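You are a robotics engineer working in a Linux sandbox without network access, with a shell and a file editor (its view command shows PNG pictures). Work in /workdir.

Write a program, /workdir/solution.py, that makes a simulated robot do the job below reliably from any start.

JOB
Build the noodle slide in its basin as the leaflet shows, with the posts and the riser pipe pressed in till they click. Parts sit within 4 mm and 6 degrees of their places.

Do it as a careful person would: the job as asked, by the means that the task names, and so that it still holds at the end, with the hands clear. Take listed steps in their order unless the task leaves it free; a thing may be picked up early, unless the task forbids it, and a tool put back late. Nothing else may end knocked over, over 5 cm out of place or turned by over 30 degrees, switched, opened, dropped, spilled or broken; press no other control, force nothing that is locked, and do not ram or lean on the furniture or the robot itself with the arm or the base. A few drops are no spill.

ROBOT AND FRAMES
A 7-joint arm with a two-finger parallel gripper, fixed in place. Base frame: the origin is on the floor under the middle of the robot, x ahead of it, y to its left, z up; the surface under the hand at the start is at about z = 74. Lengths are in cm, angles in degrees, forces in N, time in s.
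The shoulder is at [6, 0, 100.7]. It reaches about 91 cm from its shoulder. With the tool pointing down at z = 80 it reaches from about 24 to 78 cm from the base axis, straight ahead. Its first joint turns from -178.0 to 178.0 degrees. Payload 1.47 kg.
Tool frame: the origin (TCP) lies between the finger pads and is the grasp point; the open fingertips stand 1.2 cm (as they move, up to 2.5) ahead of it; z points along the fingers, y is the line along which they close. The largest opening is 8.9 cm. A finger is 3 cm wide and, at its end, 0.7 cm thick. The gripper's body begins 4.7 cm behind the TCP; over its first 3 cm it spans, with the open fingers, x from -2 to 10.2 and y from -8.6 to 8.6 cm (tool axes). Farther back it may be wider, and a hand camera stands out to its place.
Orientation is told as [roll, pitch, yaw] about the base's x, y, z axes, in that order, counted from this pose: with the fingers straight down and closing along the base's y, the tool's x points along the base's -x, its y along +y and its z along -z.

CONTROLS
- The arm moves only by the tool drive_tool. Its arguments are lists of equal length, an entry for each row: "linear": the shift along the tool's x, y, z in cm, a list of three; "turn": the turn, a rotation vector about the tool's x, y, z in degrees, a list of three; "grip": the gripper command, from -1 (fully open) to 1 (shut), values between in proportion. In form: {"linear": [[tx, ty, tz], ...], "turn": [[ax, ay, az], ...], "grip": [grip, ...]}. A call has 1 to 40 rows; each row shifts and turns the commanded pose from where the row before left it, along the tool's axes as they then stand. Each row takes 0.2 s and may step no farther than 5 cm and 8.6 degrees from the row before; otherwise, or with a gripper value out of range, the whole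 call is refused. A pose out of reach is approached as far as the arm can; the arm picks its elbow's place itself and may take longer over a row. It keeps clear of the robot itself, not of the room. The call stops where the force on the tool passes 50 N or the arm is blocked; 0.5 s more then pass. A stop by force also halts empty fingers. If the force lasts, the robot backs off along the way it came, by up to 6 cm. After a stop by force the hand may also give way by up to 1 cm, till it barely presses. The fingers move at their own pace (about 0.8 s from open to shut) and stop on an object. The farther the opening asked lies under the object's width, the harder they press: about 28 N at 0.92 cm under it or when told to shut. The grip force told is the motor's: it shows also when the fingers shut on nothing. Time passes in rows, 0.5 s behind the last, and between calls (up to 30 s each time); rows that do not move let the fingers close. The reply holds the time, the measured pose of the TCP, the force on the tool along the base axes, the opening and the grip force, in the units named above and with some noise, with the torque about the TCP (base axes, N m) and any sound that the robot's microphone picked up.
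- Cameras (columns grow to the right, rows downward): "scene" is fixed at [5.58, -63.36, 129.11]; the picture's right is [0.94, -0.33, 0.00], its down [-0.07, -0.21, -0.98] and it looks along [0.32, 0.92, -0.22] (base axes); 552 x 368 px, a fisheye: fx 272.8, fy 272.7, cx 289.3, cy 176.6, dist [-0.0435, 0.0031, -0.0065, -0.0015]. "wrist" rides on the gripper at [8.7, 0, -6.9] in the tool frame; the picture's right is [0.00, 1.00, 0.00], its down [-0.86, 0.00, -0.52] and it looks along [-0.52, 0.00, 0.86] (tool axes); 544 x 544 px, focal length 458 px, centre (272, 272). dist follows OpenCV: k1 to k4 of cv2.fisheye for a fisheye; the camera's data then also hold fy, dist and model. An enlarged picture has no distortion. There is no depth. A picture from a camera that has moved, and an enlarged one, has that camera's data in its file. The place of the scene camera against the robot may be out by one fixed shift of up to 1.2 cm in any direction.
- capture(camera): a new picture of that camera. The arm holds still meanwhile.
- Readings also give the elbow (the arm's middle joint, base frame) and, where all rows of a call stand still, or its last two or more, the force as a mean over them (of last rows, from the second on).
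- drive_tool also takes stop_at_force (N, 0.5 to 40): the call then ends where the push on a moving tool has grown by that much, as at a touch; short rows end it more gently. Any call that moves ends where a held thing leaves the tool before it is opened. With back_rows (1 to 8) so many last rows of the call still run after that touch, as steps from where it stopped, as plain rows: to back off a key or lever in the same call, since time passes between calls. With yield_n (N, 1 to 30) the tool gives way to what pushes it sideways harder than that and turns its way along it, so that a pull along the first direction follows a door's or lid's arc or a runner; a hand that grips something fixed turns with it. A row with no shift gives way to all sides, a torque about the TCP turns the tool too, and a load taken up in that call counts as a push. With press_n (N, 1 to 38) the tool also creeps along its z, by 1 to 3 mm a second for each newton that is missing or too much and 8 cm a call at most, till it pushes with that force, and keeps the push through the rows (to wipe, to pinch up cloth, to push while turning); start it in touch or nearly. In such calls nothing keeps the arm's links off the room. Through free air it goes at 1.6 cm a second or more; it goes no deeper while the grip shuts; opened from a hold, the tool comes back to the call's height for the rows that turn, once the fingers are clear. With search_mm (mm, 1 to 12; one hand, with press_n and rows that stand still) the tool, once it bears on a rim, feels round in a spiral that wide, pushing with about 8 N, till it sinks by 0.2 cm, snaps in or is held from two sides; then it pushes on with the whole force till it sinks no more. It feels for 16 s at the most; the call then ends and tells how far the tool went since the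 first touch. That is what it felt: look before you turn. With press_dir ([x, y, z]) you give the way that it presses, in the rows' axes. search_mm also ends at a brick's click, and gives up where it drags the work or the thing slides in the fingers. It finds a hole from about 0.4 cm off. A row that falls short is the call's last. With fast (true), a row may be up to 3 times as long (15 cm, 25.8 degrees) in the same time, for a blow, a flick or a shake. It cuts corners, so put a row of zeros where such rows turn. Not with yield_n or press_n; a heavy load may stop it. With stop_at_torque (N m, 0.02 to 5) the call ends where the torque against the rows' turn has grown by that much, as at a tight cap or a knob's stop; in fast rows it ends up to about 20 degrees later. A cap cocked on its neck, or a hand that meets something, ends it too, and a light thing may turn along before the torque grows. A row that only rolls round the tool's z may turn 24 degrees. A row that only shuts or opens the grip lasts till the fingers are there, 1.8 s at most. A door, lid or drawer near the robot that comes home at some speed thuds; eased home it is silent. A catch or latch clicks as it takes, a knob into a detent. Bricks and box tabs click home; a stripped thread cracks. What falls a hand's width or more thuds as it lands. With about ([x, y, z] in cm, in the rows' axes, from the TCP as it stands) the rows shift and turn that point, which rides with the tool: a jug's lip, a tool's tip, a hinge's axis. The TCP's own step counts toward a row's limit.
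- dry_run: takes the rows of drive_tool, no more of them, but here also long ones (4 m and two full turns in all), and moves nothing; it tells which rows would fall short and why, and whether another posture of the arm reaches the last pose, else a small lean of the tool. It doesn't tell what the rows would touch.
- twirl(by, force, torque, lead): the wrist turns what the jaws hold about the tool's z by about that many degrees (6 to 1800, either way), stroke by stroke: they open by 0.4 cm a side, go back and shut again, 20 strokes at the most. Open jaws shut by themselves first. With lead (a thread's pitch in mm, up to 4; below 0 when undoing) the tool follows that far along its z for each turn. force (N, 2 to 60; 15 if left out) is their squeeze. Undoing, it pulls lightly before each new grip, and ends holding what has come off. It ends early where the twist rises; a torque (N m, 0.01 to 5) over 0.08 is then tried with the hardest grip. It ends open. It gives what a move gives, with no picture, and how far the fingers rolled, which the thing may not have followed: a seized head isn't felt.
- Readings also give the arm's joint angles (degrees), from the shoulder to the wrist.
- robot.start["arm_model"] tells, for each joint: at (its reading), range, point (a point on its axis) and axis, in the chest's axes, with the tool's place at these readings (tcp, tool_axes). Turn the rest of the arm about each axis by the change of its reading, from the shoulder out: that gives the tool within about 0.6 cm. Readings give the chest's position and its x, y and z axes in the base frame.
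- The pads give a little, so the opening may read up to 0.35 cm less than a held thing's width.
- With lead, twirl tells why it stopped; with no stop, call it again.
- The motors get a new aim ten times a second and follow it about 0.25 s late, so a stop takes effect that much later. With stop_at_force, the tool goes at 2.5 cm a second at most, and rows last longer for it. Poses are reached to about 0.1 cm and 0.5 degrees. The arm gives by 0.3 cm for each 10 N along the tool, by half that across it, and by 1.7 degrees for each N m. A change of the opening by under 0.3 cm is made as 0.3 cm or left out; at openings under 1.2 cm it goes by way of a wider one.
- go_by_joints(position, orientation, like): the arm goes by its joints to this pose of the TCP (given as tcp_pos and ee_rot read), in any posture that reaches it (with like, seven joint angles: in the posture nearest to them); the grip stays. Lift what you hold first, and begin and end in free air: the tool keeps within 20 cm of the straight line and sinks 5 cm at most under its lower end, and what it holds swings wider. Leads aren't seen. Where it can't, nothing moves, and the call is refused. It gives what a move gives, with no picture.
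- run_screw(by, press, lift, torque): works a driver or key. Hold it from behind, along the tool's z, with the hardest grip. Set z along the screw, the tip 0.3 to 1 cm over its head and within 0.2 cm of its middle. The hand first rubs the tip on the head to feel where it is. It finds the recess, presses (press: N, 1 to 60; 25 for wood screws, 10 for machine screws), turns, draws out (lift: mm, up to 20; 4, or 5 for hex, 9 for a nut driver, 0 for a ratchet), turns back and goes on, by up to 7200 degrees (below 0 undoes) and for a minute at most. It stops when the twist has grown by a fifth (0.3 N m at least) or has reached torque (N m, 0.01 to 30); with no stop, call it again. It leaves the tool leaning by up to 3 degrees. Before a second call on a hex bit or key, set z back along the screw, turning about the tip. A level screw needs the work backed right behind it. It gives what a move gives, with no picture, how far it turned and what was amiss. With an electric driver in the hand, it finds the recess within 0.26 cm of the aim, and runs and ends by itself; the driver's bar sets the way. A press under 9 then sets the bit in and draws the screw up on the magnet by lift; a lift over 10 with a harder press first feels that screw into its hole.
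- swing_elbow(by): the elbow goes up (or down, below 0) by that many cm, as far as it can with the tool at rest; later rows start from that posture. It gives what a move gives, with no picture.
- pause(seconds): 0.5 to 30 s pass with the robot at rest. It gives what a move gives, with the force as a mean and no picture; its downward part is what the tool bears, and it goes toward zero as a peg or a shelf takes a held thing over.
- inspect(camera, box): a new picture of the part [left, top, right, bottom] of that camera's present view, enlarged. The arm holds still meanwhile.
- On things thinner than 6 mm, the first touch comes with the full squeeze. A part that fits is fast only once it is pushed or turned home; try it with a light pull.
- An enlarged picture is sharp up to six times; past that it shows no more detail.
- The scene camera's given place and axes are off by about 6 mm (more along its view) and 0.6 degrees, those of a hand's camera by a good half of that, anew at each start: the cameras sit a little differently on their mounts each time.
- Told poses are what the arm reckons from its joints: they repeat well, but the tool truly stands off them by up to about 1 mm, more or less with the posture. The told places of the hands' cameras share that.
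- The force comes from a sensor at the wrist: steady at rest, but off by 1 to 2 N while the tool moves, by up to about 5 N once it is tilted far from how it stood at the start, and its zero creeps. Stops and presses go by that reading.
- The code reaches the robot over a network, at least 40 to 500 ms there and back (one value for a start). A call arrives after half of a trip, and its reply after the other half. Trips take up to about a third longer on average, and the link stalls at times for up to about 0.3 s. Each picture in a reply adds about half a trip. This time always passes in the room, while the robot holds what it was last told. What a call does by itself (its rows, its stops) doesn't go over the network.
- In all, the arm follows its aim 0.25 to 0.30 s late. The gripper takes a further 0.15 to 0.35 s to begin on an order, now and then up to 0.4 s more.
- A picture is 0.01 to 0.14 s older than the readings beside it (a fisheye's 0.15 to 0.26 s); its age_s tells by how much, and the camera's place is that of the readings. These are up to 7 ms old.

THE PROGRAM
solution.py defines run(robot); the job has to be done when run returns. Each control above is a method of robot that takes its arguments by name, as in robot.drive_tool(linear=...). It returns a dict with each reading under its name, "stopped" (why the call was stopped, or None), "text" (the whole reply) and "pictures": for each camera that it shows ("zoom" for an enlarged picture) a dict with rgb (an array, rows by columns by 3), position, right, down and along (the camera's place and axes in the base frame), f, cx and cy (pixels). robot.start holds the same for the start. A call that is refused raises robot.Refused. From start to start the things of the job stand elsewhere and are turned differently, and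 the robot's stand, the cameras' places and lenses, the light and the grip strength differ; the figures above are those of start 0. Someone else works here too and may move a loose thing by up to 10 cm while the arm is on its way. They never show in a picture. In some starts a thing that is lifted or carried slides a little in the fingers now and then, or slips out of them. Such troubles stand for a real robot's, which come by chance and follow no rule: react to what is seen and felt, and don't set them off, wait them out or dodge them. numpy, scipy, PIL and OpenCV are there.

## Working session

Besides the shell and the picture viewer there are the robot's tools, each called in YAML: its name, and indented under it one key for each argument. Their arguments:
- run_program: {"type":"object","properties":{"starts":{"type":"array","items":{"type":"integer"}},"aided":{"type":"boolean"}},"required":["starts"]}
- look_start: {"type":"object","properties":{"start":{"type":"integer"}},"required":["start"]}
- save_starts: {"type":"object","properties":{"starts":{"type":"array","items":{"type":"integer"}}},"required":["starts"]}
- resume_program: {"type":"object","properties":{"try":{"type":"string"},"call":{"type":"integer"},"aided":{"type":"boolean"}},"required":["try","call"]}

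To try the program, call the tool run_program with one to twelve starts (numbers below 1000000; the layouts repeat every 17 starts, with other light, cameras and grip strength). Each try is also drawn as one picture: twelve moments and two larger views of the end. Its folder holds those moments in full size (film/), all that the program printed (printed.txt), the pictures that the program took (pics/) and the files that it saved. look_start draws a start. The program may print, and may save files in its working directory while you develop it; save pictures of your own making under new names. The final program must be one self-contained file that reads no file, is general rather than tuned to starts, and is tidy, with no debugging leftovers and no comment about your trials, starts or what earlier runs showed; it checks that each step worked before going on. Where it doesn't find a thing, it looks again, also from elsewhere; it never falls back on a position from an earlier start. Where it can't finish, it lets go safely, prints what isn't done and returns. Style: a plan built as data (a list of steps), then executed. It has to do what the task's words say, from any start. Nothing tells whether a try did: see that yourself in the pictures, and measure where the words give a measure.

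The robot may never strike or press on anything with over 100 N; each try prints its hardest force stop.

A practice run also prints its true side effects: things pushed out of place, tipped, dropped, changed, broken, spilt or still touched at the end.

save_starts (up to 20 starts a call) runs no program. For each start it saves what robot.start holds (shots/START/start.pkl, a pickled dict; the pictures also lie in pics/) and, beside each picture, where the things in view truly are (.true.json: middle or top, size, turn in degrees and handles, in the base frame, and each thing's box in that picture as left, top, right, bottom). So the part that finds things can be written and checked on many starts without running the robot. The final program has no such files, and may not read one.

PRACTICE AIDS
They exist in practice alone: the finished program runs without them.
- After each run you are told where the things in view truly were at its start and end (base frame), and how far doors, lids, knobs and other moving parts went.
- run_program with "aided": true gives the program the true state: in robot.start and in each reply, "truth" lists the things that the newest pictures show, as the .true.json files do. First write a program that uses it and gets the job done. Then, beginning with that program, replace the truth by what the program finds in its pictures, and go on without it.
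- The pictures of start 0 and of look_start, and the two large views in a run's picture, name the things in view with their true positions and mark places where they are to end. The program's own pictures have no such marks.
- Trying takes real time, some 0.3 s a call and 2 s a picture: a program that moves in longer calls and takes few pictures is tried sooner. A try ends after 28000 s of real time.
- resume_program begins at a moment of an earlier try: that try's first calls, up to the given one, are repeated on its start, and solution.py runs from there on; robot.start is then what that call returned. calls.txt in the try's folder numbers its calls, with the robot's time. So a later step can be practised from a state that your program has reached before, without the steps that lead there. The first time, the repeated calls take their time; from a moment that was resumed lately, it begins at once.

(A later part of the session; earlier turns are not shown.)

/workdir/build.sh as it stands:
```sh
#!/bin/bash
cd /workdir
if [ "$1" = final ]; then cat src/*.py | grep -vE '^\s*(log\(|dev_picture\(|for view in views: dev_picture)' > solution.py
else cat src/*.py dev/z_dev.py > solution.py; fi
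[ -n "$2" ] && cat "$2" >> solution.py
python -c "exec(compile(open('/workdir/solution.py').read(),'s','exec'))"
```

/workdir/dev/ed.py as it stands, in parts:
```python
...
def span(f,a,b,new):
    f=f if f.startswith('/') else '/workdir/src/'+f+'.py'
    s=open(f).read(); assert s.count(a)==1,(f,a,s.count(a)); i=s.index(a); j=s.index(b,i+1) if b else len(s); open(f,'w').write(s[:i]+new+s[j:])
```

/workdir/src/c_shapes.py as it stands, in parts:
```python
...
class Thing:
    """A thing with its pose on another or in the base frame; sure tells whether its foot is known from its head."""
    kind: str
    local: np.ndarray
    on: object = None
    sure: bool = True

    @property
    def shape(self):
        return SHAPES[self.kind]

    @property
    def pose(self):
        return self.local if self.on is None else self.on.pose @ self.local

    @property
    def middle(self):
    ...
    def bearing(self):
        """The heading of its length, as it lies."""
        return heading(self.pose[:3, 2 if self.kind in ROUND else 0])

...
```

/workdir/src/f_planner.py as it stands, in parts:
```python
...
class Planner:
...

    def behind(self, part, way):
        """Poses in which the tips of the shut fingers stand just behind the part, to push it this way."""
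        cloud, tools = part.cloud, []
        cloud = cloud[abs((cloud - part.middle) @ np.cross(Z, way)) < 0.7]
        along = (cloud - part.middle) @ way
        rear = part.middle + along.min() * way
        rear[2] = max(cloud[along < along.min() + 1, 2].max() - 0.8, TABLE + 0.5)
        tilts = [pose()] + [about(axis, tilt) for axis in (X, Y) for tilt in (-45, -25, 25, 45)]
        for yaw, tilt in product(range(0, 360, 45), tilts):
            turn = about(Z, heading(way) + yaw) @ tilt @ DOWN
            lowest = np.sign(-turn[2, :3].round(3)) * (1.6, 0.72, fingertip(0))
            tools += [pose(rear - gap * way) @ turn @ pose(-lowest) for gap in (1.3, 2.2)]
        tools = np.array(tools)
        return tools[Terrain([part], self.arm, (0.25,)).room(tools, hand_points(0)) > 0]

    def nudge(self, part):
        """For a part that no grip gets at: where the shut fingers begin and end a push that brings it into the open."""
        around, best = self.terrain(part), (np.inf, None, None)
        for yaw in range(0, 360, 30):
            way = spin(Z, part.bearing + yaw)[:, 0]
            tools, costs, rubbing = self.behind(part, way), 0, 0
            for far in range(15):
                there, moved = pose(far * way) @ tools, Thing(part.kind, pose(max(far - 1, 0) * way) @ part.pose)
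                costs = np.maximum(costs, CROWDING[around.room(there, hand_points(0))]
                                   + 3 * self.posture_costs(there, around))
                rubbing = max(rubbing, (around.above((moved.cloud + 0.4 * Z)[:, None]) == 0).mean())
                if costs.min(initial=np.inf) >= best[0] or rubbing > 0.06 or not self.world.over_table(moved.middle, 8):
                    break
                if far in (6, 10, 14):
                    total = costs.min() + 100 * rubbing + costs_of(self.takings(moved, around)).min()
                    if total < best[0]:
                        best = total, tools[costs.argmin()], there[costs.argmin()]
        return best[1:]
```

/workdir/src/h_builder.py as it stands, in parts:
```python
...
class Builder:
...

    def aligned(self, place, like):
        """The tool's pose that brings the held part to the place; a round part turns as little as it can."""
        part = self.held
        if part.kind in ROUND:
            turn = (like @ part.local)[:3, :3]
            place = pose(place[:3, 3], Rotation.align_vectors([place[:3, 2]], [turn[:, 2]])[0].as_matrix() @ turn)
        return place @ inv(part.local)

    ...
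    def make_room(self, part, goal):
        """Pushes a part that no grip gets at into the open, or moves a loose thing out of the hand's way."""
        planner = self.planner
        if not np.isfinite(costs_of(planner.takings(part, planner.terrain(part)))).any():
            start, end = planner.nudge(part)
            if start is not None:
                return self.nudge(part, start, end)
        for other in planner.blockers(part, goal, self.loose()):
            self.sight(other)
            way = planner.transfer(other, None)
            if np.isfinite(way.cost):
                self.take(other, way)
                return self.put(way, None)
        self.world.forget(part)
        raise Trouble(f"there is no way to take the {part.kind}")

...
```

```bash
cd /workdir && cp -r src dev/src_v3 && cat dev/ed.py && python - <<'EOF'
import re
p='/workdir/src/f_planner.py'; s=open(p).read()
s=s[:s.index("\n    def behind(self")]
open(p,'w').write(s)
p='/workdir/src/h_builder.py'; s=open(p).read()
a=s.index("    def nudge(self"); b=s.index("    def aligned(self")
s=s[:a]+s[b:]
old=s[s.index('        """Pushes a part that no grip gets at into'):s.index("        for other in planner.blockers")]
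s=s.replace(old,'        """Moves a loose thing that is in the hand\'s way to free table."""\n        planner = self.planner\n')
open(p,'w').write(s)
EOF
grep -n "bearing" src/*.py; cat dev/z_dev.py; cat src/b_arm.py
```

```text
def sub(f,a,b):
    f=f if f.startswith('/') else '/workdir/src/'+f+'.py'
    s=open(f).read(); assert s.count(a)==1,(f,a,s.count(a)); open(f,'w').write(s.replace(a,b))
def span(f,a,b,new):
    f=f if f.startswith('/') else '/workdir/src/'+f+'.py'
    s=open(f).read(); assert s.count(a)==1,(f,a,s.count(a)); i=s.index(a); j=s.index(b,i+1) if b else len(s); open(f,'w').write(s[:i]+new+s[j:])
src/c_shapes.py:192:    def bearing(self):
src/f_planner.py:163:            bearing = ((abs(x) < 1.5) & (z < tip) & (z > tip - 4)).mean() * norm(line[-1] - line[0])
src/f_planner.py:165:            if bearing > 0.7 and not in_the_way(apply(inv(tool), SHAPES[kind].cloud), hold.width, -0.16):
src/f_planner.py:167:                cost = hold.cost + 3 / min(bearing, 3) + abs(aside) + shallow + 3 * ends_unseen

# ---- development only
import pickle, traceback, time
DEBUG = False
NAMES={'noodle basin':'basin','noodle strainer':'strainer','pump screen':'screen','water pump':'pump','relish dish':'dish','pump spout':'spout','riser pipe':'riser'}
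DEV = dict(n=0, calls=0, b=None, t0=time.time())
def _s(x):
    if isinstance(x, Evidence): return f'[s{x.seen:.1f} c{x.colour:.2f} e{x.edges:.2f} k{x.contour:.2f}]'
    if isinstance(x, (float, np.floating)): return f'{x:.2f}'
    if isinstance(x, np.ndarray): return '('+' '.join(f'{v+0:g}' for v in x.round(2).ravel())+')'
    if isinstance(x, str) and 'tcp_pos' in x:
        return ' | '.join(l for l in x.split('\n') if not l.startswith(('tcp_pos','ee_rot','joint','elbow','chest','t:','gripper_force','ft_torque'))).replace('the force on the tool changed by as much as was asked; the commanded pose now lies on the row\'s line, as far along as the tool got','touch').replace('gripper_width','w').replace('ft_force','F')
    return str(x)
def log(*a, truth=None, when=True):
    if not when: return
    b = DEV['b']; s = ' '.join(map(_s, a))
    if truth is not None and DEV.get('truth'):
        c = [o for o in DEV['truth'] if NAMES.get(o['name'], o['name']) == truth.kind]
        if c:
            o = min(c, key=lambda o: norm(o['centre'] - truth.middle))
            s += f" TRUE-EST {_s(o['centre'] - truth.middle)} tilt {o['tilt']}" + (f" dyaw {wrap(o['yaw'] - heading(truth.pose[:3, 0])):.1f}" if truth.kind not in ROUND else '')
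    open('log.txt', 'a').write(f"#{DEV['calls']} {b.hand.reading['t']:.0f}s {s}\n")
def dev_picture(b, v):
    im = v.rgb.copy(); things = b.world.things
    for t in things:
        if v.may_show(t):
            _, u, _, _, c = v.outline(t, v.triangles([o for o in things if o is not t]))
            for a, cc in zip(u.round().astype(int), c): im[a[1], a[0]] = (255, 0, 255) if cc else (0, 255, 255)
    cv2.imwrite(f"v{DEV['calls']:04d}.png", im[..., ::-1])
def dev_state(b):
    w = b.world; index = {id(t): i for i, t in enumerate(w.things)}
    return dict(things=[(t.kind, t.local.copy(), 'hand' if t.on is b.hand else index.get(id(t.on))) for t in w.things], table=w.table, spread=w.spread, mount=w.optics.mount, white=w.optics.white, sure=[t.sure for t in w.things], done={PLAN.index(s): index.get(id(t)) for s, t in b.done.items()})
class _Counting:
    def __init__(s, r): s.r = r; s.start = r.start; s.Refused = r.Refused
    def __getattr__(s, k):
        def f(**kw):
            DEV['calls'] += 1
            try: r = getattr(s.r, k)(**kw)
            except s.Refused as e:
                log("refused", k, str(e)[:200], DEV['b'].hand.joints, *(np.array(kw[j]) for j in ("like", "position") if j in kw)); raise
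            DEV['truth'] = r.get('truth') or DEV.get('truth')
            if k == 'capture' and r.get('truth'): DEV.setdefault('truths', []).append(r['truth'])
            if k == 'capture' and DEV['b']:
                pickle.dump(dict(pic=r['pictures']['wrist'], hand=DEV['b'].hand.pose, width=DEV['b'].hand.opening, keys=list(r), truth=r.get('truth'), state=dev_state(DEV['b'])), open(f"p{DEV['calls']:04d}.pkl", 'wb'))
            return r
        return f
_init = Builder.__init__
def _init2(self, robot): _init(self, robot); DEV['b'] = self
Builder.__init__ = _init2
def verify():
    T = [o for t in DEV['truths'][::-1] for o in t]; name = lambda o: NAMES.get(o['name'], o['name'])
    o = next(o for o in T if name(o) == 'basin'); B = shift(*o['centre'][:2], TABLE) @ about(Z, o['yaw']); out = []; worst = [0, 0]
    for s in PLAN:
        t = Thing(s.kind, B @ s.place); o = next((o for o in T if name(o) == s.kind and norm(o['centre'] - t.middle) < 2.5), None)
        if o is None: out += [s.kind + ' MISSING'] * (s.kind not in RODS); continue
        d = norm(o['centre'] - t.middle); a = max(o['tilt'], 0 if s.kind in ROUND else abs(wrap(o['yaw'] - heading(t.pose[:3, 0]))))
        worst = [max(worst[0], d), max(worst[1], a)]
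        if d > 0.25 or a > 3: out.append(f"{s.kind} {_s(o['centre'] - t.middle)} {a:.0f}deg")
    log('VERIFY', f'worst {worst[0]:.2f} cm {worst[1]:.1f} deg', *out); print('VERIFY', f'{worst[0]:.2f} cm {worst[1]:.1f} deg', *out)
_run = run
def run(robot):
    try: _run(_Counting(robot))
    except Exception:
        log(traceback.format_exc()); print(traceback.format_exc()[-120:])
    if DEV.get('truths'): verify()
    log('END', round(time.time() - DEV['t0']), 'cpu', round(time.process_time()), 'MB', __import__('resource').getrusage(0).ru_maxrss // 1000)

# ---------------------------------------------------------------- the arm's kinematics

class Arm:
    """Kinematics from the robot's own arm model, for postures with the elbow up and the third joint at zero."""
    LOW = np.array([-150, -75, -1, 14, -115, -70, -158])
    HIGH = np.array([150, 105, 1, 175, 115, 160, 158])

    def __init__(self, start):
        model, chest = start["arm_model"], np.array(start["chest position"])
        self.points, self.axes = np.array(model["point"]) + chest, np.array(model["axis"])
        self.axes /= norm(self.axes, axis=1)[:, None]
        self.tool = pose(model["tcp"] + chest, Rotation.from_matrix(np.transpose(model["tool_axes"])).as_matrix())
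        self.tool, self.points, self.axes = (part[0] for part in self.forward(-np.array(model["at"])))
        self.shoulder = self.points[1]

    def forward(self, joints):
        """The tool's poses, and each joint's point and axis, for rows of joint angles."""
        joints = np.atleast_2d(joints)
        T, points, axes = np.tile(np.eye(4), (len(joints), 1, 1)), [], []
        for point, axis, turn in zip(self.points, self.axes, joints.T):
            points.append(T[:, :3, :3] @ point + T[:, :3, 3])
            axes.append(T[:, :3, :3] @ axis)
            T[:, :3, :3] = T[:, :3, :3] @ spin(axis, turn)
            T[:, :3, 3] = points[-1] - T[:, :3, :3] @ point
        return T @ self.tool, np.stack(points, 1), np.stack(axes, 1)

    def _with_last_joint(self, poses, q7):
        """The joints that bring the wrist where q7 puts it, how far they miss being square, and the reach left."""
        moved = poses @ inv(self.tool)
        hand = moved[:, :3, :3] @ spin(self.axes[6], -q7)
        wrist = (moved[:, :3, :3] @ self.points[6] + moved[:, :3, 3]
                 + hand @ (self.points[5] - self.points[6]) - self.shoulder)
        upper, fore = (complex(v[2], v[0]) for v in (self.points[3] - self.shoulder, self.points[5] - self.points[3]))
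        span = wrist[:, 2] + 1j * np.hypot(wrist[:, 0], wrist[:, 1])
        cosine = (abs(span) ** 2 + abs(upper) ** 2 - abs(fore) ** 2) / (2 * abs(span) * abs(upper))
        elbow = abs(upper) * np.exp(1j * (np.angle(span) - np.arccos(np.clip(cosine, -1, 1))))
        q1, q2 = heading(wrist), np.angle(elbow / upper, deg=True)
        q4 = (np.angle((span - elbow) / fore, deg=True) - q2 + 90) % 360 - 90
        rest = (spin(Z, q1) @ spin(Y, q2 + q4)).transpose(0, 2, 1) @ hand
        q5 = np.degrees(np.arctan2(-rest[:, 0, 1], rest[:, 1, 1]))
        q6 = np.degrees(np.arctan2(-rest[:, 2, 0], rest[:, 2, 2]))
        return np.c_[q1, q2, 0 * q1, q4, q5, q6, q7], rest[:, 2, 1], abs(upper) + abs(fore) - abs(span)

    def inverse(self, poses):
        """Joint angles for each pose; NaN where it is out of easy reach."""
        poses, grid = np.reshape(poses, (-1, 4, 4)), np.linspace(-180, 180, 31)
        miss = self._with_last_joint(np.repeat(poses, len(grid), 0), np.tile(grid, len(poses)))[1]
        miss = miss.reshape(len(poses), len(grid))
        which, at = np.nonzero(miss[:, :-1] * miss[:, 1:] <= 0)
        low, high, at_low = grid[at], grid[at + 1], miss[which, at]
        for _ in range(10):
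            joints, miss, slack = self._with_last_joint(poses[which], (low + high) / 2)
            beyond = miss * at_low > 0
            low, high = np.where(beyond, joints[:, 6], low), np.where(beyond, high, joints[:, 6])
        wrist_bent = abs(joints[:, 5]) > 10
        good = np.flatnonzero((slack > 0.8) & wrist_bent & (joints > self.LOW).all(1) & (joints < self.HIGH).all(1))
        good = good[np.argsort(-abs(joints[good, 4]))]
        found = np.full((len(poses), 7), np.nan)
        found[which[good]] = joints[good]
        return found

    def spine(self, joints):
        """For each posture, the middles of balls that fill the forearm, its bow to one side, and the wrist."""
        _, points, axes = self.forward(joints)
        wrist, along, across = points[:, 5], axes[:, 4], axes[:, 5]
        return np.stack([wrist - back * along for back in (15, 20, 25, 30)]
                        + [wrist - back * along - 4 * across for back in (0, 4, 8, 12)]
                        + [wrist + 1.5 * across, (wrist + points[:, 6] - 9.7 * axes[:, 6]) / 2], 1)
```

```bash
cd /workdir && PYTHONPATH=dev python - <<'EOF'
from ed import *
span('c_shapes','    @property\n    def bearing(self)','    @property\n    def cloud','')
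EOF
sed -n 180,205p src/c_shapes.py; cat dev/x_drop.py > /tmp/x.py; echo 'CHANCE={"short post":0.5,"medium post":0,"tall post":0,"long chute":1,"short chute":1}' >> /tmp/x.py; ./build.sh dev /tmp/x.py
```

```text
    def pose(self):
        return self.local if self.on is None else self.on.pose @ self.local

    @property
    def middle(self):
        return apply(self.pose, self.shape.middle)

    @property
    def tilt(self):
        return angle(self.pose[:3, 2], Z)

    @property
    def cloud(self):
        return apply(self.pose, self.shape.cloud)

    @property
    def end_for_end(self):
        """The pose with the ends swapped, in which the thing looks much the same."""
        if self.kind in CHUTES:
            pipe = shift(z=self.shape.high[2] - 0.07 * self.shape.high[0]) @ about(Y, 4)
            return self.pose @ pipe @ about(Z, 180) @ inv(pipe)
        return self.pose @ shift(z=self.shape.high[2]) @ about(Y, 180)

    def move_to(self, place):
        self.local = place if self.on is None else inv(self.on.pose) @ place
```

run_program:
  starts: [3,6,9,11,14,16]
  aided: true

```text
start 3: the program ran to its end; ended at 1091 s after 575 calls; force stops 0; side effects: none; picture: runs/025_start3/film.png
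truly, at the start (base frame, cm): noodle basin middle [47.7, 11.6, 76.1], turned -91.0 degrees; long chute middle [50.2, 35.7, 76.7], turned -180.0 degrees; short chute middle [50.0, 50.6, 76.5], turned 178.0 degrees; long chute middle [49.8, 43.8, 76.7], turned 179.0 degrees; relish dish middle [35.5, 62.0, 75.6], turned 72.0 degrees; relish dish middle [30.0, 54.8, 75.6], turned 99.0 degrees; relish dish middle [27.2, 45.3, 75.6], turned 42.0 degrees; pump screen middle [41.0, -26.7, 75.8], turned -165.0 degrees; water pump middle [31.3, -12.4, 77.6], turned 163.0 degrees; pump spout middle [56.9, 60.0, 75.8], turned -129.0 degrees; noodle strainer middle [41.8, -17.2, 76.2], turned -91.0 degrees; short post middle [64.4, -37.2, 75.0], turned -157.0 degrees; short post middle [78.4, -11.0, 75.0], turned -141.0 degrees; medium post middle [52.9, -24.4, 80.0], turned -85.0 degrees; medium post middle [57.0, -11.5, 80.0], turned -85.0 degrees; tall post middle [57.4, -16.5, 82.3], turned -85.0 degrees
truly, at the end (base frame, cm): noodle basin middle [47.4, 11.3, 76.1], turned -91.0 degrees; long chute middle [40.4, 8.2, 81.8], turned 89.0 degrees; short chute middle [49.3, -0.5, 86.7], turned 179.0 degrees; long chute middle [54.5, 11.5, 91.3], turned -91.0 degrees; relish dish middle [35.5, 62.0, 75.6], turned 72.0 degrees; relish dish middle [30.0, 54.8, 75.6], turned 99.0 degrees; relish dish middle [27.2, 45.3, 75.6], turned 42.0 degrees; pump screen middle [41.0, -26.7, 75.8], turned -165.0 degrees; water pump middle [31.3, -12.4, 77.6], turned 163.0 degrees; pump spout middle [56.9, 60.0, 75.8], turned -129.0 degrees; noodle strainer middle [41.8, -17.2, 76.2], turned -91.0 degrees; short post middle [40.5, 13.6, 77.6], turned 48.0 degrees; short post middle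 [40.3, 2.6, 77.6], turned 11.0 degrees; medium post middle [52.7, -0.6, 80.1], turned -99.0 degrees; medium post middle [45.9, -0.5, 80.1], turned -177.0 degrees; tall post middle [54.6, 17.0, 82.3], turned 12.0 degrees
Not done: step 2 (strainer), step 2 (screen), step 3 (pump), step 4 (dish), step 4 (dish), step 4 (dish), step 7 (riser), step 11 (spout)
VERIFY 0.18 cm 0.0 deg strainer MISSING screen MISSING pump MISSING dish MISSING dish MISSING dish MISSING spout MISSING

start 6: the program ran to its end; ended at 1217 s after 563 calls; force stops 0; side effects: none; picture: runs/025_start6/film.png
truly, at the start (base frame, cm): noodle basin middle [44.9, 15.7, 76.1], turned -90.0 degrees; long chute middle [45.2, 64.2, 76.7], turned 72.0 degrees; short chute middle [58.3, 63.2, 76.5], turned 80.0 degrees; long chute middle [48.1, 44.9, 76.7], turned 15.0 degrees; relish dish middle [32.1, 39.0, 75.6], turned -14.0 degrees; relish dish middle [30.8, 46.7, 75.6], turned 21.0 degrees; relish dish middle [32.9, 56.6, 75.6], turned -83.0 degrees; pump screen middle [36.1, -8.9, 75.8], turned 0.0 degrees; water pump middle [39.4, -33.3, 77.6], turned 155.0 degrees; pump spout middle [31.2, 67.5, 75.8], turned -32.0 degrees; noodle strainer middle [39.8, -19.7, 76.2], turned 149.0 degrees; short post middle [64.1, -0.3, 75.0], turned 58.0 degrees; short post middle [48.1, -8.3, 75.0], turned -152.0 degrees; medium post middle [61.3, -24.8, 80.0], turned -66.0 degrees; medium post middle [61.0, -11.3, 80.0], turned -66.0 degrees; tall post middle [63.0, -15.8, 82.3], turned -66.0 degrees
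truly, at the end (base frame, cm): noodle basin middle [45.2, 15.1, 76.1], turned -89.0 degrees; long chute middle [38.3, 11.8, 81.8], turned 91.0 degrees; short chute middle [47.5, 3.4, 86.7], turned -179.0 degrees; long chute middle [52.2, 15.6, 91.3], turned -89.0 degrees; relish dish middle [32.1, 39.0, 75.6], turned -14.0 degrees; relish dish middle [30.8, 46.7, 75.6], turned 21.0 degrees; relish dish middle [32.9, 56.6, 75.6], turned -83.0 degrees; pump screen middle [36.1, -8.9, 75.8], turned 0.0 degrees; water pump middle [39.4, -33.3, 77.6], turned 155.0 degrees; pump spout middle [31.2, 67.5, 75.8], turned -32.0 degrees; noodle strainer middle [39.8, -19.7, 76.2], turned 149.0 degrees; short post middle [38.2, 17.2, 77.6], turned 38.0 degrees; medium post middle [44.1, 3.3, 80.1], turned -99.0 degrees; medium post middle [50.9, 3.4, 80.1], turned -169.0 degrees; tall post middle [52.1, 21.0, 82.3], turned 18.0 degrees; tall post middle [52.3, 10.0, 82.3], turned 47.0 degrees
Not done: step 2 (strainer), step 2 (screen), step 3 (pump), step 4 (dish), step 4 (dish), step 4 (dish), step 7 (riser), step 11 (spout)
VERIFY 0.21 cm 0.0 deg strainer MISSING screen MISSING pump MISSING dish MISSING dish MISSING dish MISSING spout MISSING

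start 9: the program ran to its end; ended at 1138 s after 578 calls; force stops 0; side effects: none; picture: runs/025_start9/film.png
truly, at the start (base frame, cm): noodle basin middle [48.5, 15.5, 76.1], turned -88.0 degrees; long chute middle [52.3, 39.6, 76.7], turned 176.0 degrees; short chute middle [64.0, 56.4, 76.5], turned -172.0 degrees; long chute middle [50.7, 47.5, 76.7], turned 180.0 degrees; relish dish middle [31.2, 31.9, 75.6], turned -49.0 degrees; relish dish middle [32.9, 65.3, 75.6], turned -15.0 degrees; relish dish middle [28.6, 45.9, 75.6], turned -84.0 degrees; pump screen middle [32.7, -15.3, 75.8], turned -128.0 degrees; water pump middle [30.7, -26.1, 77.6], turned -78.0 degrees; pump spout middle [41.5, 62.0, 75.8], turned -156.0 degrees; noodle strainer middle [43.3, -14.5, 76.2], turned -91.0 degrees; short post middle [73.0, -17.9, 75.0], turned -159.0 degrees; short post middle [69.0, -30.3, 75.0], turned -135.0 degrees; medium post middle [54.6, -21.4, 80.0], turned -90.0 degrees; medium post middle [59.7, -8.9, 80.0], turned -90.0 degrees; tall post middle [59.8, -13.9, 82.3], turned -90.0 degrees
truly, at the end (base frame, cm): noodle basin middle [47.7, 14.8, 76.1], turned -86.0 degrees; long chute middle [54.8, 15.6, 91.3], turned -86.0 degrees; short chute middle [50.6, 3.2, 86.7], turned -177.0 degrees; long chute middle [41.0, 11.1, 81.8], turned 94.0 degrees; relish dish middle [31.2, 31.9, 75.6], turned -49.0 degrees; relish dish middle [32.9, 65.3, 75.6], turned -15.0 degrees; relish dish middle [28.6, 45.9, 75.6], turned -84.0 degrees; pump screen middle [32.7, -15.3, 75.8], turned -128.0 degrees; water pump middle [30.7, -26.1, 77.6], turned -78.0 degrees; pump spout middle [41.5, 62.0, 75.8], turned -156.0 degrees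; noodle strainer middle [43.3, -14.5, 76.2], turned -91.0 degrees; short post middle [40.6, 16.6, 77.6], turned -102.0 degrees; medium post middle [54.0, 3.4, 80.1], turned -88.0 degrees; medium post middle [47.2, 2.9, 80.1], turned -176.0 degrees; tall post middle [54.4, 21.0, 82.3], turned 14.0 degrees; tall post middle [55.0, 10.0, 82.3], turned 38.0 degrees
Not done: step 2 (strainer), step 2 (screen), step 3 (pump), step 4 (dish), step 4 (dish), step 4 (dish), step 7 (riser), step 11 (spout)
VERIFY 0.17 cm 1.0 deg strainer MISSING screen MISSING pump MISSING dish MISSING dish MISSING dish MISSING spout MISSING

start 11: the program ran to its end; ended at 1114 s after 588 calls; force stops 0; side effects: none; picture: runs/025_start11/film.png
truly, at the start (base frame, cm): noodle basin middle [49.6, 21.7, 76.1], turned -91.0 degrees; long chute middle [50.7, 44.5, 76.7], turned 180.0 degrees; short chute middle [57.9, 60.3, 76.5], turned -174.0 degrees; long chute middle [52.4, 53.1, 76.7], turned -180.0 degrees; relish dish middle [28.6, 18.6, 75.6], turned -155.0 degrees; relish dish middle [35.8, 69.6, 75.6], turned -82.0 degrees; relish dish middle [31.7, 59.4, 75.6], turned 180.0 degrees; pump screen middle [28.7, -26.0, 75.8], turned 158.0 degrees; water pump middle [30.6, 0.7, 77.6], turned 154.0 degrees; pump spout middle [47.2, 72.1, 75.8], turned 168.0 degrees; noodle strainer middle [44.6, -30.7, 76.2], turned -101.0 degrees; short post middle [61.7, -5.9, 75.0], turned -161.0 degrees; short post middle [45.2, -4.3, 75.8], turned -89.0 degrees; medium post middle [49.1, -17.3, 80.0], turned -79.0 degrees; medium post middle [51.8, -4.0, 80.0], turned -79.0 degrees; tall post middle [52.7, -8.9, 82.3], turned -79.0 degrees
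truly, at the end (base frame, cm): noodle basin middle [49.0, 21.1, 76.1], turned -92.0 degrees; long chute middle [41.9, 18.0, 81.8], turned 88.0 degrees; short chute middle [50.7, 9.2, 86.7], turned 178.0 degrees; long chute middle [56.0, 21.2, 91.3], turned -92.0 degrees; relish dish middle [28.6, 18.6, 75.6], turned -155.0 degrees; relish dish middle [35.8, 69.6, 75.6], turned -82.0 degrees; relish dish middle [31.7, 59.4, 75.6], turned 180.0 degrees; pump screen middle [28.7, -26.0, 75.8], turned 158.0 degrees; water pump middle [30.6, 0.7, 77.6], turned 154.0 degrees; pump spout middle [47.2, 72.1, 75.8], turned 168.0 degrees; noodle strainer middle [44.6, -30.7, 76.2], turned -101.0 degrees; short post middle [42.1, 23.5, 77.6], turned -155.0 degrees; medium post middle [54.1, 9.1, 80.1], turned -90.0 degrees; medium post middle [47.3, 9.3, 80.1], turned -165.0 degrees; tall post middle [56.2, 26.7, 82.3], turned 28.0 degrees; tall post middle [55.8, 15.7, 82.3], turned 31.0 degrees
Not done: step 2 (strainer), step 2 (screen), step 3 (pump), step 4 (dish), step 4 (dish), step 4 (dish), step 7 (riser), step 11 (spout)
VERIFY 0.09 cm 0.0 deg strainer MISSING screen MISSING pump MISSING dish MISSING dish MISSING dish MISSING spout MISSING

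start 14: the program ran to its end; ended at 1323 s after 591 calls; force stops 0; side effects: none; picture: runs/025_start14/film.png
truly, at the start (base frame, cm): noodle basin middle [40.1, 4.1, 76.1], turned 87.0 degrees; long chute middle [45.3, 29.1, 76.7], turned -173.0 degrees; short chute middle [70.3, 41.4, 76.5], turned -5.0 degrees; long chute middle [48.2, 38.7, 76.7], turned 179.0 degrees; relish dish middle [25.5, 29.7, 75.6], turned 71.0 degrees; relish dish middle [25.8, 37.7, 75.6], turned 19.0 degrees; relish dish middle [40.0, 50.7, 75.6], turned 158.0 degrees; pump screen middle [35.6, -34.2, 75.8], turned 131.0 degrees; water pump middle [25.8, -33.8, 77.6], turned -81.0 degrees; pump spout middle [28.7, 55.7, 75.8], turned 161.0 degrees; noodle strainer middle [32.9, -22.4, 76.2], turned -63.0 degrees; short post middle [55.2, -36.5, 75.5], turned 17.0 degrees; short post middle [59.5, -9.9, 75.0], turned 152.0 degrees; medium post middle [46.5, -33.8, 80.0], turned -103.0 degrees; medium post middle [54.4, -22.7, 80.0], turned -103.0 degrees; tall post middle [53.2, -27.6, 82.3], turned -103.0 degrees
truly, at the end (base frame, cm): noodle basin middle [40.2, 4.1, 76.1], turned 86.0 degrees; long chute middle [33.2, 4.2, 91.3], turned 86.0 degrees; short chute middle [48.8, 42.3, 76.5], turned 54.0 degrees; long chute middle [47.4, 7.0, 81.8], turned -94.0 degrees; relish dish middle [25.5, 29.7, 75.6], turned 71.0 degrees; relish dish middle [25.8, 37.7, 75.6], turned 19.0 degrees; relish dish middle [40.0, 50.7, 75.6], turned 158.0 degrees; pump screen middle [35.6, -34.2, 75.8], turned 131.0 degrees; water pump middle [25.8, -33.8, 77.6], turned -81.0 degrees; pump spout middle [28.7, 55.7, 75.8], turned 161.0 degrees; noodle strainer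 middle [32.9, -22.4, 76.2], turned -63.0 degrees; short post middle [47.7, 12.4, 77.6], turned 155.0 degrees; short post middle [47.0, 1.5, 77.6], turned -1.0 degrees; medium post middle [35.4, 16.2, 80.1], turned -68.0 degrees; medium post middle [42.2, 15.8, 80.1], turned -172.0 degrees; tall post middle [32.8, -1.2, 82.3], turned -11.0 degrees
GAVE UP short chute
Not done: step 2 (strainer), step 2 (screen), step 3 (pump), step 4 (dish), step 4 (dish), step 4 (dish), step 7 (riser), step 9 (short chute), step 11 (spout)
VERIFY 1.77 cm 6.0 deg strainer MISSING screen MISSING pump MISSING dish MISSING dish MISSING dish MISSING short chute (-0.64 0.58 1.55) 6deg spout MISSING

start 16: the program ran to its end; ended at 1304 s after 598 calls; force stops 0; side effects: none; picture: runs/025_start16/film.png
truly, at the start (base frame, cm): noodle basin middle [50.2, 4.9, 76.1], turned -90.0 degrees; long chute middle [53.1, 31.0, 76.7], turned -174.0 degrees; short chute middle [63.0, 54.0, 76.5], turned 146.0 degrees; long chute middle [51.0, 42.5, 76.7], turned 179.0 degrees; relish dish middle [48.3, 58.2, 75.6], turned -127.0 degrees; relish dish middle [30.8, 19.0, 75.6], turned -82.0 degrees; relish dish middle [31.3, 29.5, 75.6], turned 27.0 degrees; pump screen middle [39.9, -46.1, 75.8], turned -140.0 degrees; water pump middle [32.8, -29.6, 77.6], turned 82.0 degrees; pump spout middle [31.9, 42.3, 75.8], turned -116.0 degrees; noodle strainer middle [33.0, -20.1, 76.2], turned -94.0 degrees; short post middle [43.9, -32.8, 75.0], turned -161.0 degrees; short post middle [60.8, -29.1, 75.4], turned 55.0 degrees; medium post middle [51.8, -32.3, 80.0], turned -84.0 degrees; medium post middle [55.5, -19.3, 80.0], turned -84.0 degrees; tall post middle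 [56.1, -24.2, 82.3], turned -84.0 degrees
truly, at the end (base frame, cm): noodle basin middle [49.7, 4.5, 76.1], turned -89.0 degrees; long chute middle [42.7, 1.1, 81.8], turned 90.0 degrees; short chute middle [64.0, 57.0, 76.0], turned 164.0 degrees; long chute middle [56.7, 4.9, 91.3], turned -90.0 degrees; relish dish middle [48.3, 58.2, 75.6], turned -127.0 degrees; relish dish middle [30.8, 19.0, 75.6], turned -82.0 degrees; relish dish middle [31.3, 29.5, 75.6], turned 27.0 degrees; pump screen middle [39.9, -46.1, 75.8], turned -140.0 degrees; water pump middle [32.8, -29.6, 77.6], turned 82.0 degrees; pump spout middle [31.9, 42.3, 75.8], turned -116.0 degrees; noodle strainer middle [33.0, -20.1, 76.2], turned -94.0 degrees; short post middle [42.6, 6.6, 77.6], turned 32.0 degrees; short post middle [42.8, -4.4, 77.6], turned -88.0 degrees; medium post middle [55.3, -7.3, 80.1], turned 70.0 degrees; medium post middle [48.5, -7.4, 80.1], turned 178.0 degrees; tall post middle [56.6, 10.3, 82.3], turned -4.0 degrees
GAVE UP short chute
Not done: step 2 (strainer), step 2 (screen), step 3 (pump), step 4 (dish), step 4 (dish), step 4 (dish), step 7 (riser), step 9 (short chute), step 11 (spout)
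VERIFY 0.15 cm 1.0 deg strainer MISSING screen MISSING pump MISSING dish MISSING dish MISSING dish MISSING short chute MISSING spout MISSING
```

```bash
cd /workdir; for s in 3 6 9 11 14 16; do echo "== $s"; grep -E "DROP|TROUBLE|STEP|GAVE|searched \[|Trace" runs/025_start$s/log.txt | grep -vE "STEP (medium|tall)" | cut -c1-110 | sed 's/ft_force.*//; s/ F:.*//' | awk '/chute/{f=1} f'; done
```

```text
== 3
#309 571s STEP long chute 4.35 4.80 0 goal
#320 591s DROP long chute 9.50 0.10
#324 597s TROUBLE dropped on purpose
#338 618s searched []
#341 631s STEP long chute 4.40 4.80 0 goal
#370 683s STEP short chute 12.10 4.68 26 goal
#380 705s DROP short chute 9.50 5.46
#383 709s TROUBLE dropped on purpose
#396 727s searched []
#403 742s STEP short chute 40.70 2.86 3 stage 77
#433 798s STEP short chute 24.41 0.45 59 goal
#473 890s STEP long chute 1.92 4.80 0 goal
#483 906s DROP long chute 9.50 4.84
#486 911s TROUBLE dropped on purpose
#499 928s searched []
#506 943s STEP long chute 39.48 2.86 4 stage 77
#533 999s STEP long chute 24.24 0.45 58 goal
== 6
#391 873s STEP long chute 3.74 4.80 30 goal
#400 893s DROP long chute 9.50 6.72
#403 898s TROUBLE dropped on purpose
#417 924s searched []
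#420 936s STEP long chute 3.71 4.80 30 goal
#448 988s STEP short chute 5.27 4.80 30 goal
#459 1009s DROP short chute 9.50 3.16
#462 1015s TROUBLE dropped on purpose
#475 1035s searched []
#481 1047s STEP short chute 24.49 0.45 57 goal
#511 1118s STEP long chute 2.02 4.80 0 goal
#521 1138s DROP long chute 9.50 5.89
#524 1143s TROUBLE dropped on purpose
#537 1163s searched []
#541 1176s STEP long chute 2.02 4.80 0 goal
== 9
#397 808s STEP long chute 3.99 4.80 0 goal
#405 822s DROP long chute 9.50 3.76
#408 827s TROUBLE dropped on purpose
#421 844s searched []
#425 858s STEP long chute 3.59 4.80 0 goal
#453 904s STEP short chute 7.16 4.80 60 goal
#462 922s DROP short chute 7.69 0.00
#466 929s TROUBLE dropped on purpose
#479 947s searched []
#482 956s STEP short chute 7.37 4.68 26 goal
#510 999s STEP long chute 2.91 4.80 0 goal
#520 1020s DROP long chute 9.50 4.70
#523 1024s TROUBLE dropped on purpose
#537 1046s searched []
#543 1060s STEP long chute 24.16 0.45 58 goal
== 11
#346 680s STEP long chute 4.04 4.80 0 goal
#357 701s DROP long chute 5.48 0.00
#361 707s TROUBLE dropped on purpose
#376 731s searched []
#380 745s STEP long chute 3.58 4.80 0 goal
#405 782s STEP short chute 9.17 4.80 30 goal
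#415 799s DROP short chute 7.07 0.00
#419 806s TROUBLE dropped on purpose
#432 823s searched []
#436 833s STEP short chute 25.83 0.45 66 goal
#464 900s TROUBLE the short chute has turned too far in the fingers
#487 943s searched []
#490 953s STEP short chute 2.01 4.80 0 goal
#494 960s TROUBLE the short chute is not where it was
#506 978s searched []
#509 988s STEP short chute 2.00 4.80 0 goal
#534 1025s STEP long chute 2.27 4.80 15 goal
#543 1040s DROP long chute 8.58 0.00
#547 1046s TROUBLE dropped on purpose
#560 1065s searched []
#564 1078s STEP long chute 2.26 4.80 15 goal
== 14
#333 702s STEP long chute 2.58 4.80 0 goal
#344 725s DROP long chute 9.50 4.04
#347 731s TROUBLE dropped on purpose
#361 755s searched []
#364 770s STEP long chute 6.63 4.80 0 goal
#394 826s STEP short chute 3.11 4.80 15 goal
#404 847s DROP short chute 3.99 0.00
#408 854s TROUBLE dropped on purpose
#422 880s searched []
#430 898s TROUBLE there is no way to take the short chute
#444 951s searched []
#452 969s TROUBLE there is no way to take the short chute
#466 1021s searched []
#474 1039s STEP short chute 39.68 2.86 13 stage 77
#503 1107s STEP short chute 23.58 0.45 58 goal
#548 1240s TROUBLE the short chute does not go into its seat
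#556 1262s GAVE UP short chute
#566 1278s searched []
#569 1284s STEP long chute 2.17 4.80 0 goal
== 16
#315 617s STEP long chute 2.54 4.80 0 goal
#325 634s DROP long chute 5.25 0.00
#329 640s TROUBLE dropped on purpose
#342 658s searched []
#345 671s STEP long chute 2.59 4.80 0 goal
#376 721s STEP short chute 7.71 4.68 18 goal
#386 741s DROP short chute 9.50 5.44
#389 746s TROUBLE dropped on purpose
#403 767s searched []
#573 1267s GAVE UP short chute
#576 1270s STEP long chute 1.93 4.80 0 goal
```

```bash
cd /workdir && awk -F'[# ]' '$2>=386 && $2<=450' runs/025_start16/log.txt | cut -c1-190; echo; awk -F'[# ]' '$2>=404 && $2<=556' runs/025_start14/log.txt | cut -c1-190; cat dev/mm.py
```

```text
#386 741s DROP short chute 9.50 5.44
#389 746s TROUBLE dropped on purpose F: [0.3, 0.0, -0.1] | mean force: [0.15, 0.01, -0.03] | w: 0.0
#403 767s match short chute None None [s0.0 c0.00 e0.00 k0.00]
#403 767s match short chute (64.01 57.02 76.55) 180.00 [s1.0 c0.99 e0.59 k0.99] TRUE-EST (-0.01 -0.02 -0.55) tilt 176 dyaw -1.1
#403 767s match short chute (63.87 56.85 76.5) 171.11 [s1.0 c0.97 e0.62 k0.98] TRUE-EST (0.13 0.15 -0.5) tilt 176 dyaw 0.1
#403 767s searched []
#410 782s update short chute (0 0.09 -0.09) [s1.0 c0.99 e0.66 k1.00] TRUE-EST (-0.01 -0.11 -0.47) tilt 176 dyaw -0.8
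#413 815s update long chute (0 0 -0.08) [s1.0 c0.99 e0.85 k0.99] TRUE-EST (-0.11 -0.06 0.04) tilt 0 dyaw -0.1
#413 815s update dish (0.1 0.12 0) [s1.0 c0.87 e0.64 k0.88] TRUE-EST (-0.13 -0.07 0) tilt 0
#417 832s update long chute (-0.03 -0.01 -0.11) [s1.0 c0.95 e0.81 k0.69] TRUE-EST (-0.09 -0.05 0.07) tilt 0 dyaw -0.1
#421 838s gripped long chute 4.80 F: [0.4, 0.1, -0.4] | mean force: [0.44, 0.03, -0.24] | w: 4.75
#425 843s held (-0.05 0.03 0.16 -0.08 3.12 -0.04) [s0.9 c0.98 e0.67 k0.94] TRUE-EST (-0.04 -0.02 0.04) tilt 4 dyaw -0.0
#427 848s held (-0.01 -0.03 0.05 -0.02 0.08 -0.04) [s0.9 c0.99 e0.72 k0.96] TRUE-EST (-0.04 -0.07 0.06) tilt 0 dyaw 0.0
#431 854s laid (0.03 0.02 -0.12) F: [0.3, -0.3, 0.1] | w: 4.75 | stopped in row 11: touch
#439 865s update short chute (-0.01 0 0.01) [s1.0 c0.99 e0.66 k1.00] TRUE-EST (0 -0.11 -0.48) tilt 176 dyaw -0.7
#442 897s update long chute (0.06 0.02 -0.1) [s1.0 c0.99 e0.88 k0.97] TRUE-EST (-0.03 -0.03 0.06) tilt 0 dyaw -0.0
#445 913s update long chute (-0.01 0.01 -0.11) [s1.0 c1.00 e0.80 k0.80] TRUE-EST (-0.02 -0.04 0.07) tilt 0 dyaw 0.0
#449 920s gripped long chute 4.80 F: [0.2, 0.0, 0.2] | mean force: [0.47, 0.14, -0.32] | w: 4.75

#404 847s DROP short chute 3.99 0.00
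#408 854s TROUBLE dropped on purpose F: [-0.1, 0.8, 0.8] | mean force: [-0.29, 0.79, 0.56] | w: 0.0
#422 880s match short chute None None [s0.0 c0.00 e0.00 k0.00]
#422 880s match short chute (70.65 45.91 76.08) 77.00 [s1.0 c0.96 e0.72 k0.76] TRUE-EST (-0.15 -0.01 -0.08) tilt 77 dyaw -0.6
#422 880s match short chute (70.59 45.44 76.13) 88.98 [s1.0 c0.91 e0.74 k0.92] TRUE-EST (-0.09 0.46 -0.13) tilt 77 dyaw -0.4
#422 880s searched []
#430 898s update short chute (-0.03 -0.01 -0.36) [s1.0 c0.97 e0.69 k0.74] TRUE-EST (-0.13 0 0.28) tilt 77 dyaw -0.4
#430 898s TROUBLE there is no way to take the short chute F: [-0.6, 0.0, 0.9] | w: 8.8
#444 951s match short chute None None [s0.0 c0.00 e0.00 k0.00]
#444 951s match short chute (70.67 45.94 76.08) 77.00 [s1.0 c0.97 e0.71 k0.77] TRUE-EST (-0.17 -0.04 -0.08) tilt 77 dyaw -0.5
#444 951s match short chute (70.7 45.95 75.89) 77.78 [s1.0 c0.99 e0.73 k0.77] TRUE-EST (-0.2 -0.05 0.11) tilt 77 dyaw -0.3
#444 951s searched []
#452 969s update short chute (-0.02 -0.02 -0.43) [s1.0 c0.97 e0.68 k0.74] TRUE-EST (-0.15 -0.01 0.35) tilt 77 dyaw -0.3
#452 969s TROUBLE there is no way to take the short chute F: [-0.9, 0.2, 0.8] | w: 8.8
#466 1021s match short chute None None [s0.0 c0.00 e0.00 k0.00]
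#466 1021s match short chute (70.67 45.93 76.08) 77.00 [s1.0 c0.96 e0.73 k0.77] TRUE-EST (-0.17 -0.03 -0.08) tilt 77 dyaw -0.5
#466 1021s match short chute (70.67 45.93 76.12) 77.82 [s1.0 c0.96 e0.73 k0.77] TRUE-EST (-0.17 -0.03 -0.12) tilt 77 dyaw -0.4
#466 1021s searched []
#474 1039s update short chute (-0.03 0.05 -0.03) [s1.0 c0.98 e0.67 k0.72] TRUE-EST (-0.14 -0.08 -0.05) tilt 77 dyaw -0.5
#474 1039s STEP short chute 39.68 2.86 13 stage 77
#479 1062s update short chute (-0.08 -0.06 -0.03) [s0.8 c0.99 e0.52 k0.73] TRUE-EST (-0.07 -0.02 0.04) tilt 77 dyaw -1.1
#483 1072s gripped short chute 2.86 F: [-0.6, 0.4, 1.3] | mean force: [-0.58, 0.21, 1.01] | w: 2.88
#488 1080s held (-0.07 0.04 0.07 0.13 1.09 0.03) [s0.3 c0.98 e0.54 k0.91] TRUE-EST (-0.14 0.23 0.15) tilt 77 dyaw -0.3
#490 1086s held (0.02 0 -0.07 0.07 -0.11 0.15) [s0.3 c0.96 e0.52 k0.88] TRUE-EST (-0.19 0.16 0.11) tilt 76 dyaw -1.1
#494 1093s laid (-0.04 0.01 -0.14) F: [-1.1, 0.0, 1.4] | w: 2.88 | stopped in row 10: touch
#503 1107s update short chute (-0.03 0.02 -0.12) [s1.0 c0.97 e0.68 k0.75] TRUE-EST (-0.18 0.11 0.04) tilt 77 dyaw -0.1
#503 1107s STEP short chute 23.58 0.45 58 goal
#508 1130s update short chute (-0.11 0.28 0.13) [s0.5 c0.93 e0.52 k0.72] TRUE-EST (-0.08 -0.17 -0.12) tilt 77 dyaw -0.0
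#513 1141s gripped short chute 0.45 F: [0.5, 0.6, 4.0] | mean force: [0.1, 0.55, 2.14] | w: 0.44
#517 1146s refused go_by_joints it found no way there; nothing moved (58.3 11.4 -2.9 137.6 19 -38.6 -96.1) (33.71 -6.2 -1.35 138.45 22.07 7.9 -48.91) (52.49 27.64 98.79)
#522 1153s basin (0.15 -0.14 0.03) [s0.2 c0.95 e0.74 k0.99] TRUE-EST (-0.17 0.03 0.03) tilt 0 dyaw -0.7
#522 1153s held poor [s0.4 c0.87 e0.41 k0.44]
#522 1153s held (0.69 0.3 -0.84 0.26 -2.52 -1.21) [s0.4 c0.93 e0.62 k0.64] TRUE-EST (-0.69 0.67 -0.34) tilt 6 dyaw -1.6
#524 1157s basin (0 0.01 -0.01) [s0.2 c1.00 e0.72 k1.00] TRUE-EST (-0.16 0.03 0.03) tilt 0 dyaw -0.7
#524 1157s held (-0.02 0 0 -0.05 -0.08 0.06) [s0.4 c0.95 e0.63 k0.64] TRUE-EST (-0.65 0.69 -0.32) tilt 6 dyaw -1.4
#528 1163s lowered (0.07 -0.01 1.77) F: [-0.5, 0.0, 0.8] | w: 0.4 | stopped in row 5: touch
#529 1180s searched (0.05 -0.05 1.76) F: [0.5, -2.7, 8.7] | mean force: [-0.63, -0.72, 8.22] | w: 0.44 | the tool went since the first touch: [-0.05, -0.01, 0.0]
#531 1182s basin (-0.02 -0.02 -0.04) [s0.2 c0.95 e0.75 k0.98] TRUE-EST (-0.18 0.04 0.03) tilt 0 dyaw -0.7
#531 1182s held (0 0 0.04 -0.05 -0.28 0.36) [s0.3 c0.93 e0.64 k0.65] TRUE-EST (-0.71 0.56 -0.33) tilt 6 dyaw -0.5
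#533 1185s basin (0.01 -0.01 0.03) [s0.2 c1.00 e0.75 k1.00] TRUE-EST (-0.2 0.04 0.03) tilt 0 dyaw -0.7
#533 1185s held (0 0.03 0.06 0.07 -0.21 -0.01) [s0.3 c0.93 e0.63 k0.65] TRUE-EST (-0.64 0.62 -0.26) tilt 6 dyaw -0.6
#537 1192s lowered (-0.01 0.02 1.69) F: [-0.1, 0.1, 1.3] | w: 0.44 | stopped in row 5: touch
#538 1209s searched (0.02 -0.01 1.67) F: [0.8, -1.5, 7.3] | mean force: [-1.04, -0.69, 8.34] | w: 0.44 | the tool went since the first touch: [-0.01, -0.03, 0.01]
#540 1211s basin (0.01 0.02 -0.01) [s0.2 c0.98 e0.73 k1.00] TRUE-EST (-0.18 0.03 0.03) tilt 0 dyaw -0.7
#540 1211s held (0.05 -0.04 -0.08 0 -0.67 -0.04) [s0.4 c0.92 e0.64 k0.66] TRUE-EST (-0.71 0.55 -0.38) tilt 6 dyaw -1.2
#542 1214s basin (-0.03 0.02 -0.02) [s0.2 c0.97 e0.76 k0.96] TRUE-EST (-0.16 0.06 0.03) tilt 0 dyaw -0.7
#542 1214s held (-0.07 0.03 0.04 0.05 0.32 0.09) [s0.3 c0.93 e0.63 k0.65] TRUE-EST (-0.68 0.61 -0.3) tilt 6 dyaw -0.5
#546 1220s lowered (-0.06 0.02 1.73) F: [-0.5, -0.2, 1.4] | w: 0.44 | stopped in row 5: touch
#547 1238s searched (0.01 -0.05 1.72) F: [-1.3, 1.3, 7.9] | mean force: [-0.67, -0.86, 8.45] | w: 0.44 | the tool went since the first touch: [0.03, -0.04, -0.01]
#548 1240s TROUBLE the short chute does not go into its seat F: [0.0, 0.2, 0.5] | w: 0.44
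#556 1262s GAVE UP short chute
import sys,cv2,numpy as np,os
run=sys.argv[1]; ims=[]
for n in sys.argv[2:]:
    f=f'/workdir/runs/{run}/v{int(n):04d}.png'
    if not os.path.exists(f):
        import pickle; im=pickle.load(open(f'/workdir/runs/{run}/p{int(n):04d}.pkl','rb'))['pic']['rgb'][...,::-1].copy()
    else: im=cv2.imread(f)
    cv2.putText(im,n,(5,20),0,0.7,(255,255,255),2); ims.append(im)
c=3 if len(ims)!=4 else 2
while len(ims)>c and len(ims)%c: ims.append(ims[0]*0)
cv2.imwrite('/workdir/pics/a.png',np.vstack([np.hstack(ims[i:i+c]) for i in range(0,len(ims),c)]))
```

```bash
cd /workdir && cat dev/lib.py dev/t_plan.py; python dev/mm.py 025_start16 410 413
```

```text
import sys,pickle,glob,time
for f in 'a_base b_arm c_shapes d_vision e_world f_planner i_plan'.split(): exec(compile(open(f'/workdir/src/{f}.py').read(),f,'exec'))
def log(*a,**k): pass
NAMES={'noodle basin':'basin','noodle strainer':'strainer','pump screen':'screen','water pump':'pump','relish dish':'dish','pump spout':'spout','riser pipe':'riser'}
def loadp(run,n,W=None):
    d=pickle.load(open(f'/workdir/runs/{run}/p{int(n):04d}.pkl','rb')); s=d['state']
    if W is None:
        W=World(); W.optics=Optics(s['mount'],s['white']); W.table=s['table']; W.wrist=Thing('hand',d['hand'])
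        W.things=[Thing(k,l) for k,l,_ in s['things']]
        for t,(_,_,on) in zip(W.things,s['things']): t.on=W.wrist if on=='hand' else None if on is None else W.things[on]
        W.spread=s.get('spread') or (W.table[0]+(8,15),W.table[1]-(30,15))
    return W,View(d['pic'],d['hand'],d['width'],W.optics),d['truth'] or []
def pics(run): return sorted(int(f[-8:-4]) for f in glob.glob(f'/workdir/runs/{run}/p0*.pkl')+glob.glob(f'/workdir/runs/{run}/p1*.pkl'))
def true_of(t,T):
    c=[o for o in T if NAMES.get(o['name'],o['name'])==t.kind]
    return min(c,key=lambda o:norm(o['centre']-t.middle)) if c else None
def draw(V,things,out='/workdir/pics/a.png',cols=3,sz=544,col=False):
    ims=[]
    pal=np.array([(90,55,30),(0,200,0),(200,255,120),(60,100,255),(255,0,0),(255,200,0),(0,120,120),(255,255,255),(0,0,0)],'u1')
    for v in V:
        im=pal[v.colours] if col else v.rgb.copy()
        for t in things:
            if v.may_show(t):
                _,u,_,_,c=v.outline(t,v.triangles([o for o in things if o is not t]))
                for a,cc in zip(u.round().astype(int),c): im[a[1]:a[1]+2,a[0]:a[0]+2]=(255,0,255) if cc else (0,255,255)
        ims.append(cv2.resize(im,(sz,sz),interpolation=cv2.INTER_AREA))
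    while len(ims)>cols and len(ims)%cols: ims.append(ims[0]*0)
    cv2.imwrite(out,np.vstack([np.hstack(ims[i:i+cols]) for i in range(0,len(ims),cols)])[...,::-1])
import sys,time,pickle
for f in 'a_base b_arm c_shapes d_vision e_world f_planner i_plan'.split(): exec(compile(open(f'/workdir/src/{f}.py').read(),f,'exec'))
arm=Arm(pickle.load(open('/workdir/shots/0/start.pkl','rb')))
CAM=pose([8.68,0,-6.93],np.array([[0,1,0],[-0.8558,0,-0.5173],[-0.5173,0,0.8558]]).T)
def lean(T): return angle(-T[:3,2],Z)
def world(i):
    W=World(); th,W.table=pickle.load(open(f'/workdir/dev/world{i}.pkl','rb')); W.things=[Thing(k,p,sure=k!='short post') for k,p in th]; W.note_spread(); return W,Planner(arm,W,CAM),W.one('basin')
def chain(P,part,goal):
    out=[]
    for k in range(5):
        t0=time.time(); way=P.transfer(part,goal)
        if not np.isfinite(way.cost): out.append(f'FAIL {part.middle.round()}'); break
        st=P.stances(part.kind,way.place,[way.grip],P.terrain(part))[0]
        pts=np.r_[hand_points(way.grip.width),apply(inv(way.grip.tool),part.shape.cloud)]
        ter=P.terrain(part); r=P.route(P.overhead(way.stance.tool,pts,ter)[1],P.overhead(st.tool,pts,ter)[1],pts,ter)
        v=P.viewpoint(part.middle,24,way.stance.tool)
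        out.append(f'{way.cost:.0f} w{way.grip.width:.1f} g{way.grip.cost:.0f} take {way.stance.cost:.0f}/{lean(way.stance.tool):.0f}{"s" if way.stance.slide else ""} put {st.cost:.0f}/{lean(st.tool):.0f}{"s" if st.slide else ""}'+(' NOROUTE' if r is None else '')+(' NOVIEW' if v is None else '')+(f' STAGE{angle(way.place[:3,2],Z):.0f}' if way.place is not goal else '')+f' {time.time()-t0:.1f}s')
        part.local=way.place; part.sure=True
        if way.place is goal: break
    return ' > '.join(out)
if __name__=='__main__':
  for i in sys.argv[2:]:
    W,P,b=world(i); print(i)
    for s in PLAN:
        goal=b.pose@s.place; parts=[p for p in W.all(s.kind) if p.on is not b]
        if not parts: continue
        part=parts[0]; start=part.pose; mid=part.middle
        if sys.argv[1]=='tip':
            if len(parts)==1:
              for tilt,turn in list(zip(TILTS[s.kind],rest_turns(s.kind)))[1:]:
                spot=P.free_spots(part,P.terrain(part))[1]
                part.local=shift(*spot,TABLE)@about(Z,np.random.rand()*360)@part.shape.resting(turn); part.sure=s.kind not in ENDS_ALIKE
                print('  ',s.kind,tilt,chain(P,part,goal))
            if s.kind=='short post':
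                part.local=goal; part.local=part.end_for_end; part.sure=True; print('   flip',chain(P,part,goal))
        else:
            o=chain(P,part,goal)
            if sys.argv[1]=='all' or any(c in o for c in('FAIL','NO','STAGE')) or float(o.split()[0])>9: print('  ',s.kind,o)
        part.local,part.on=s.place,b
```

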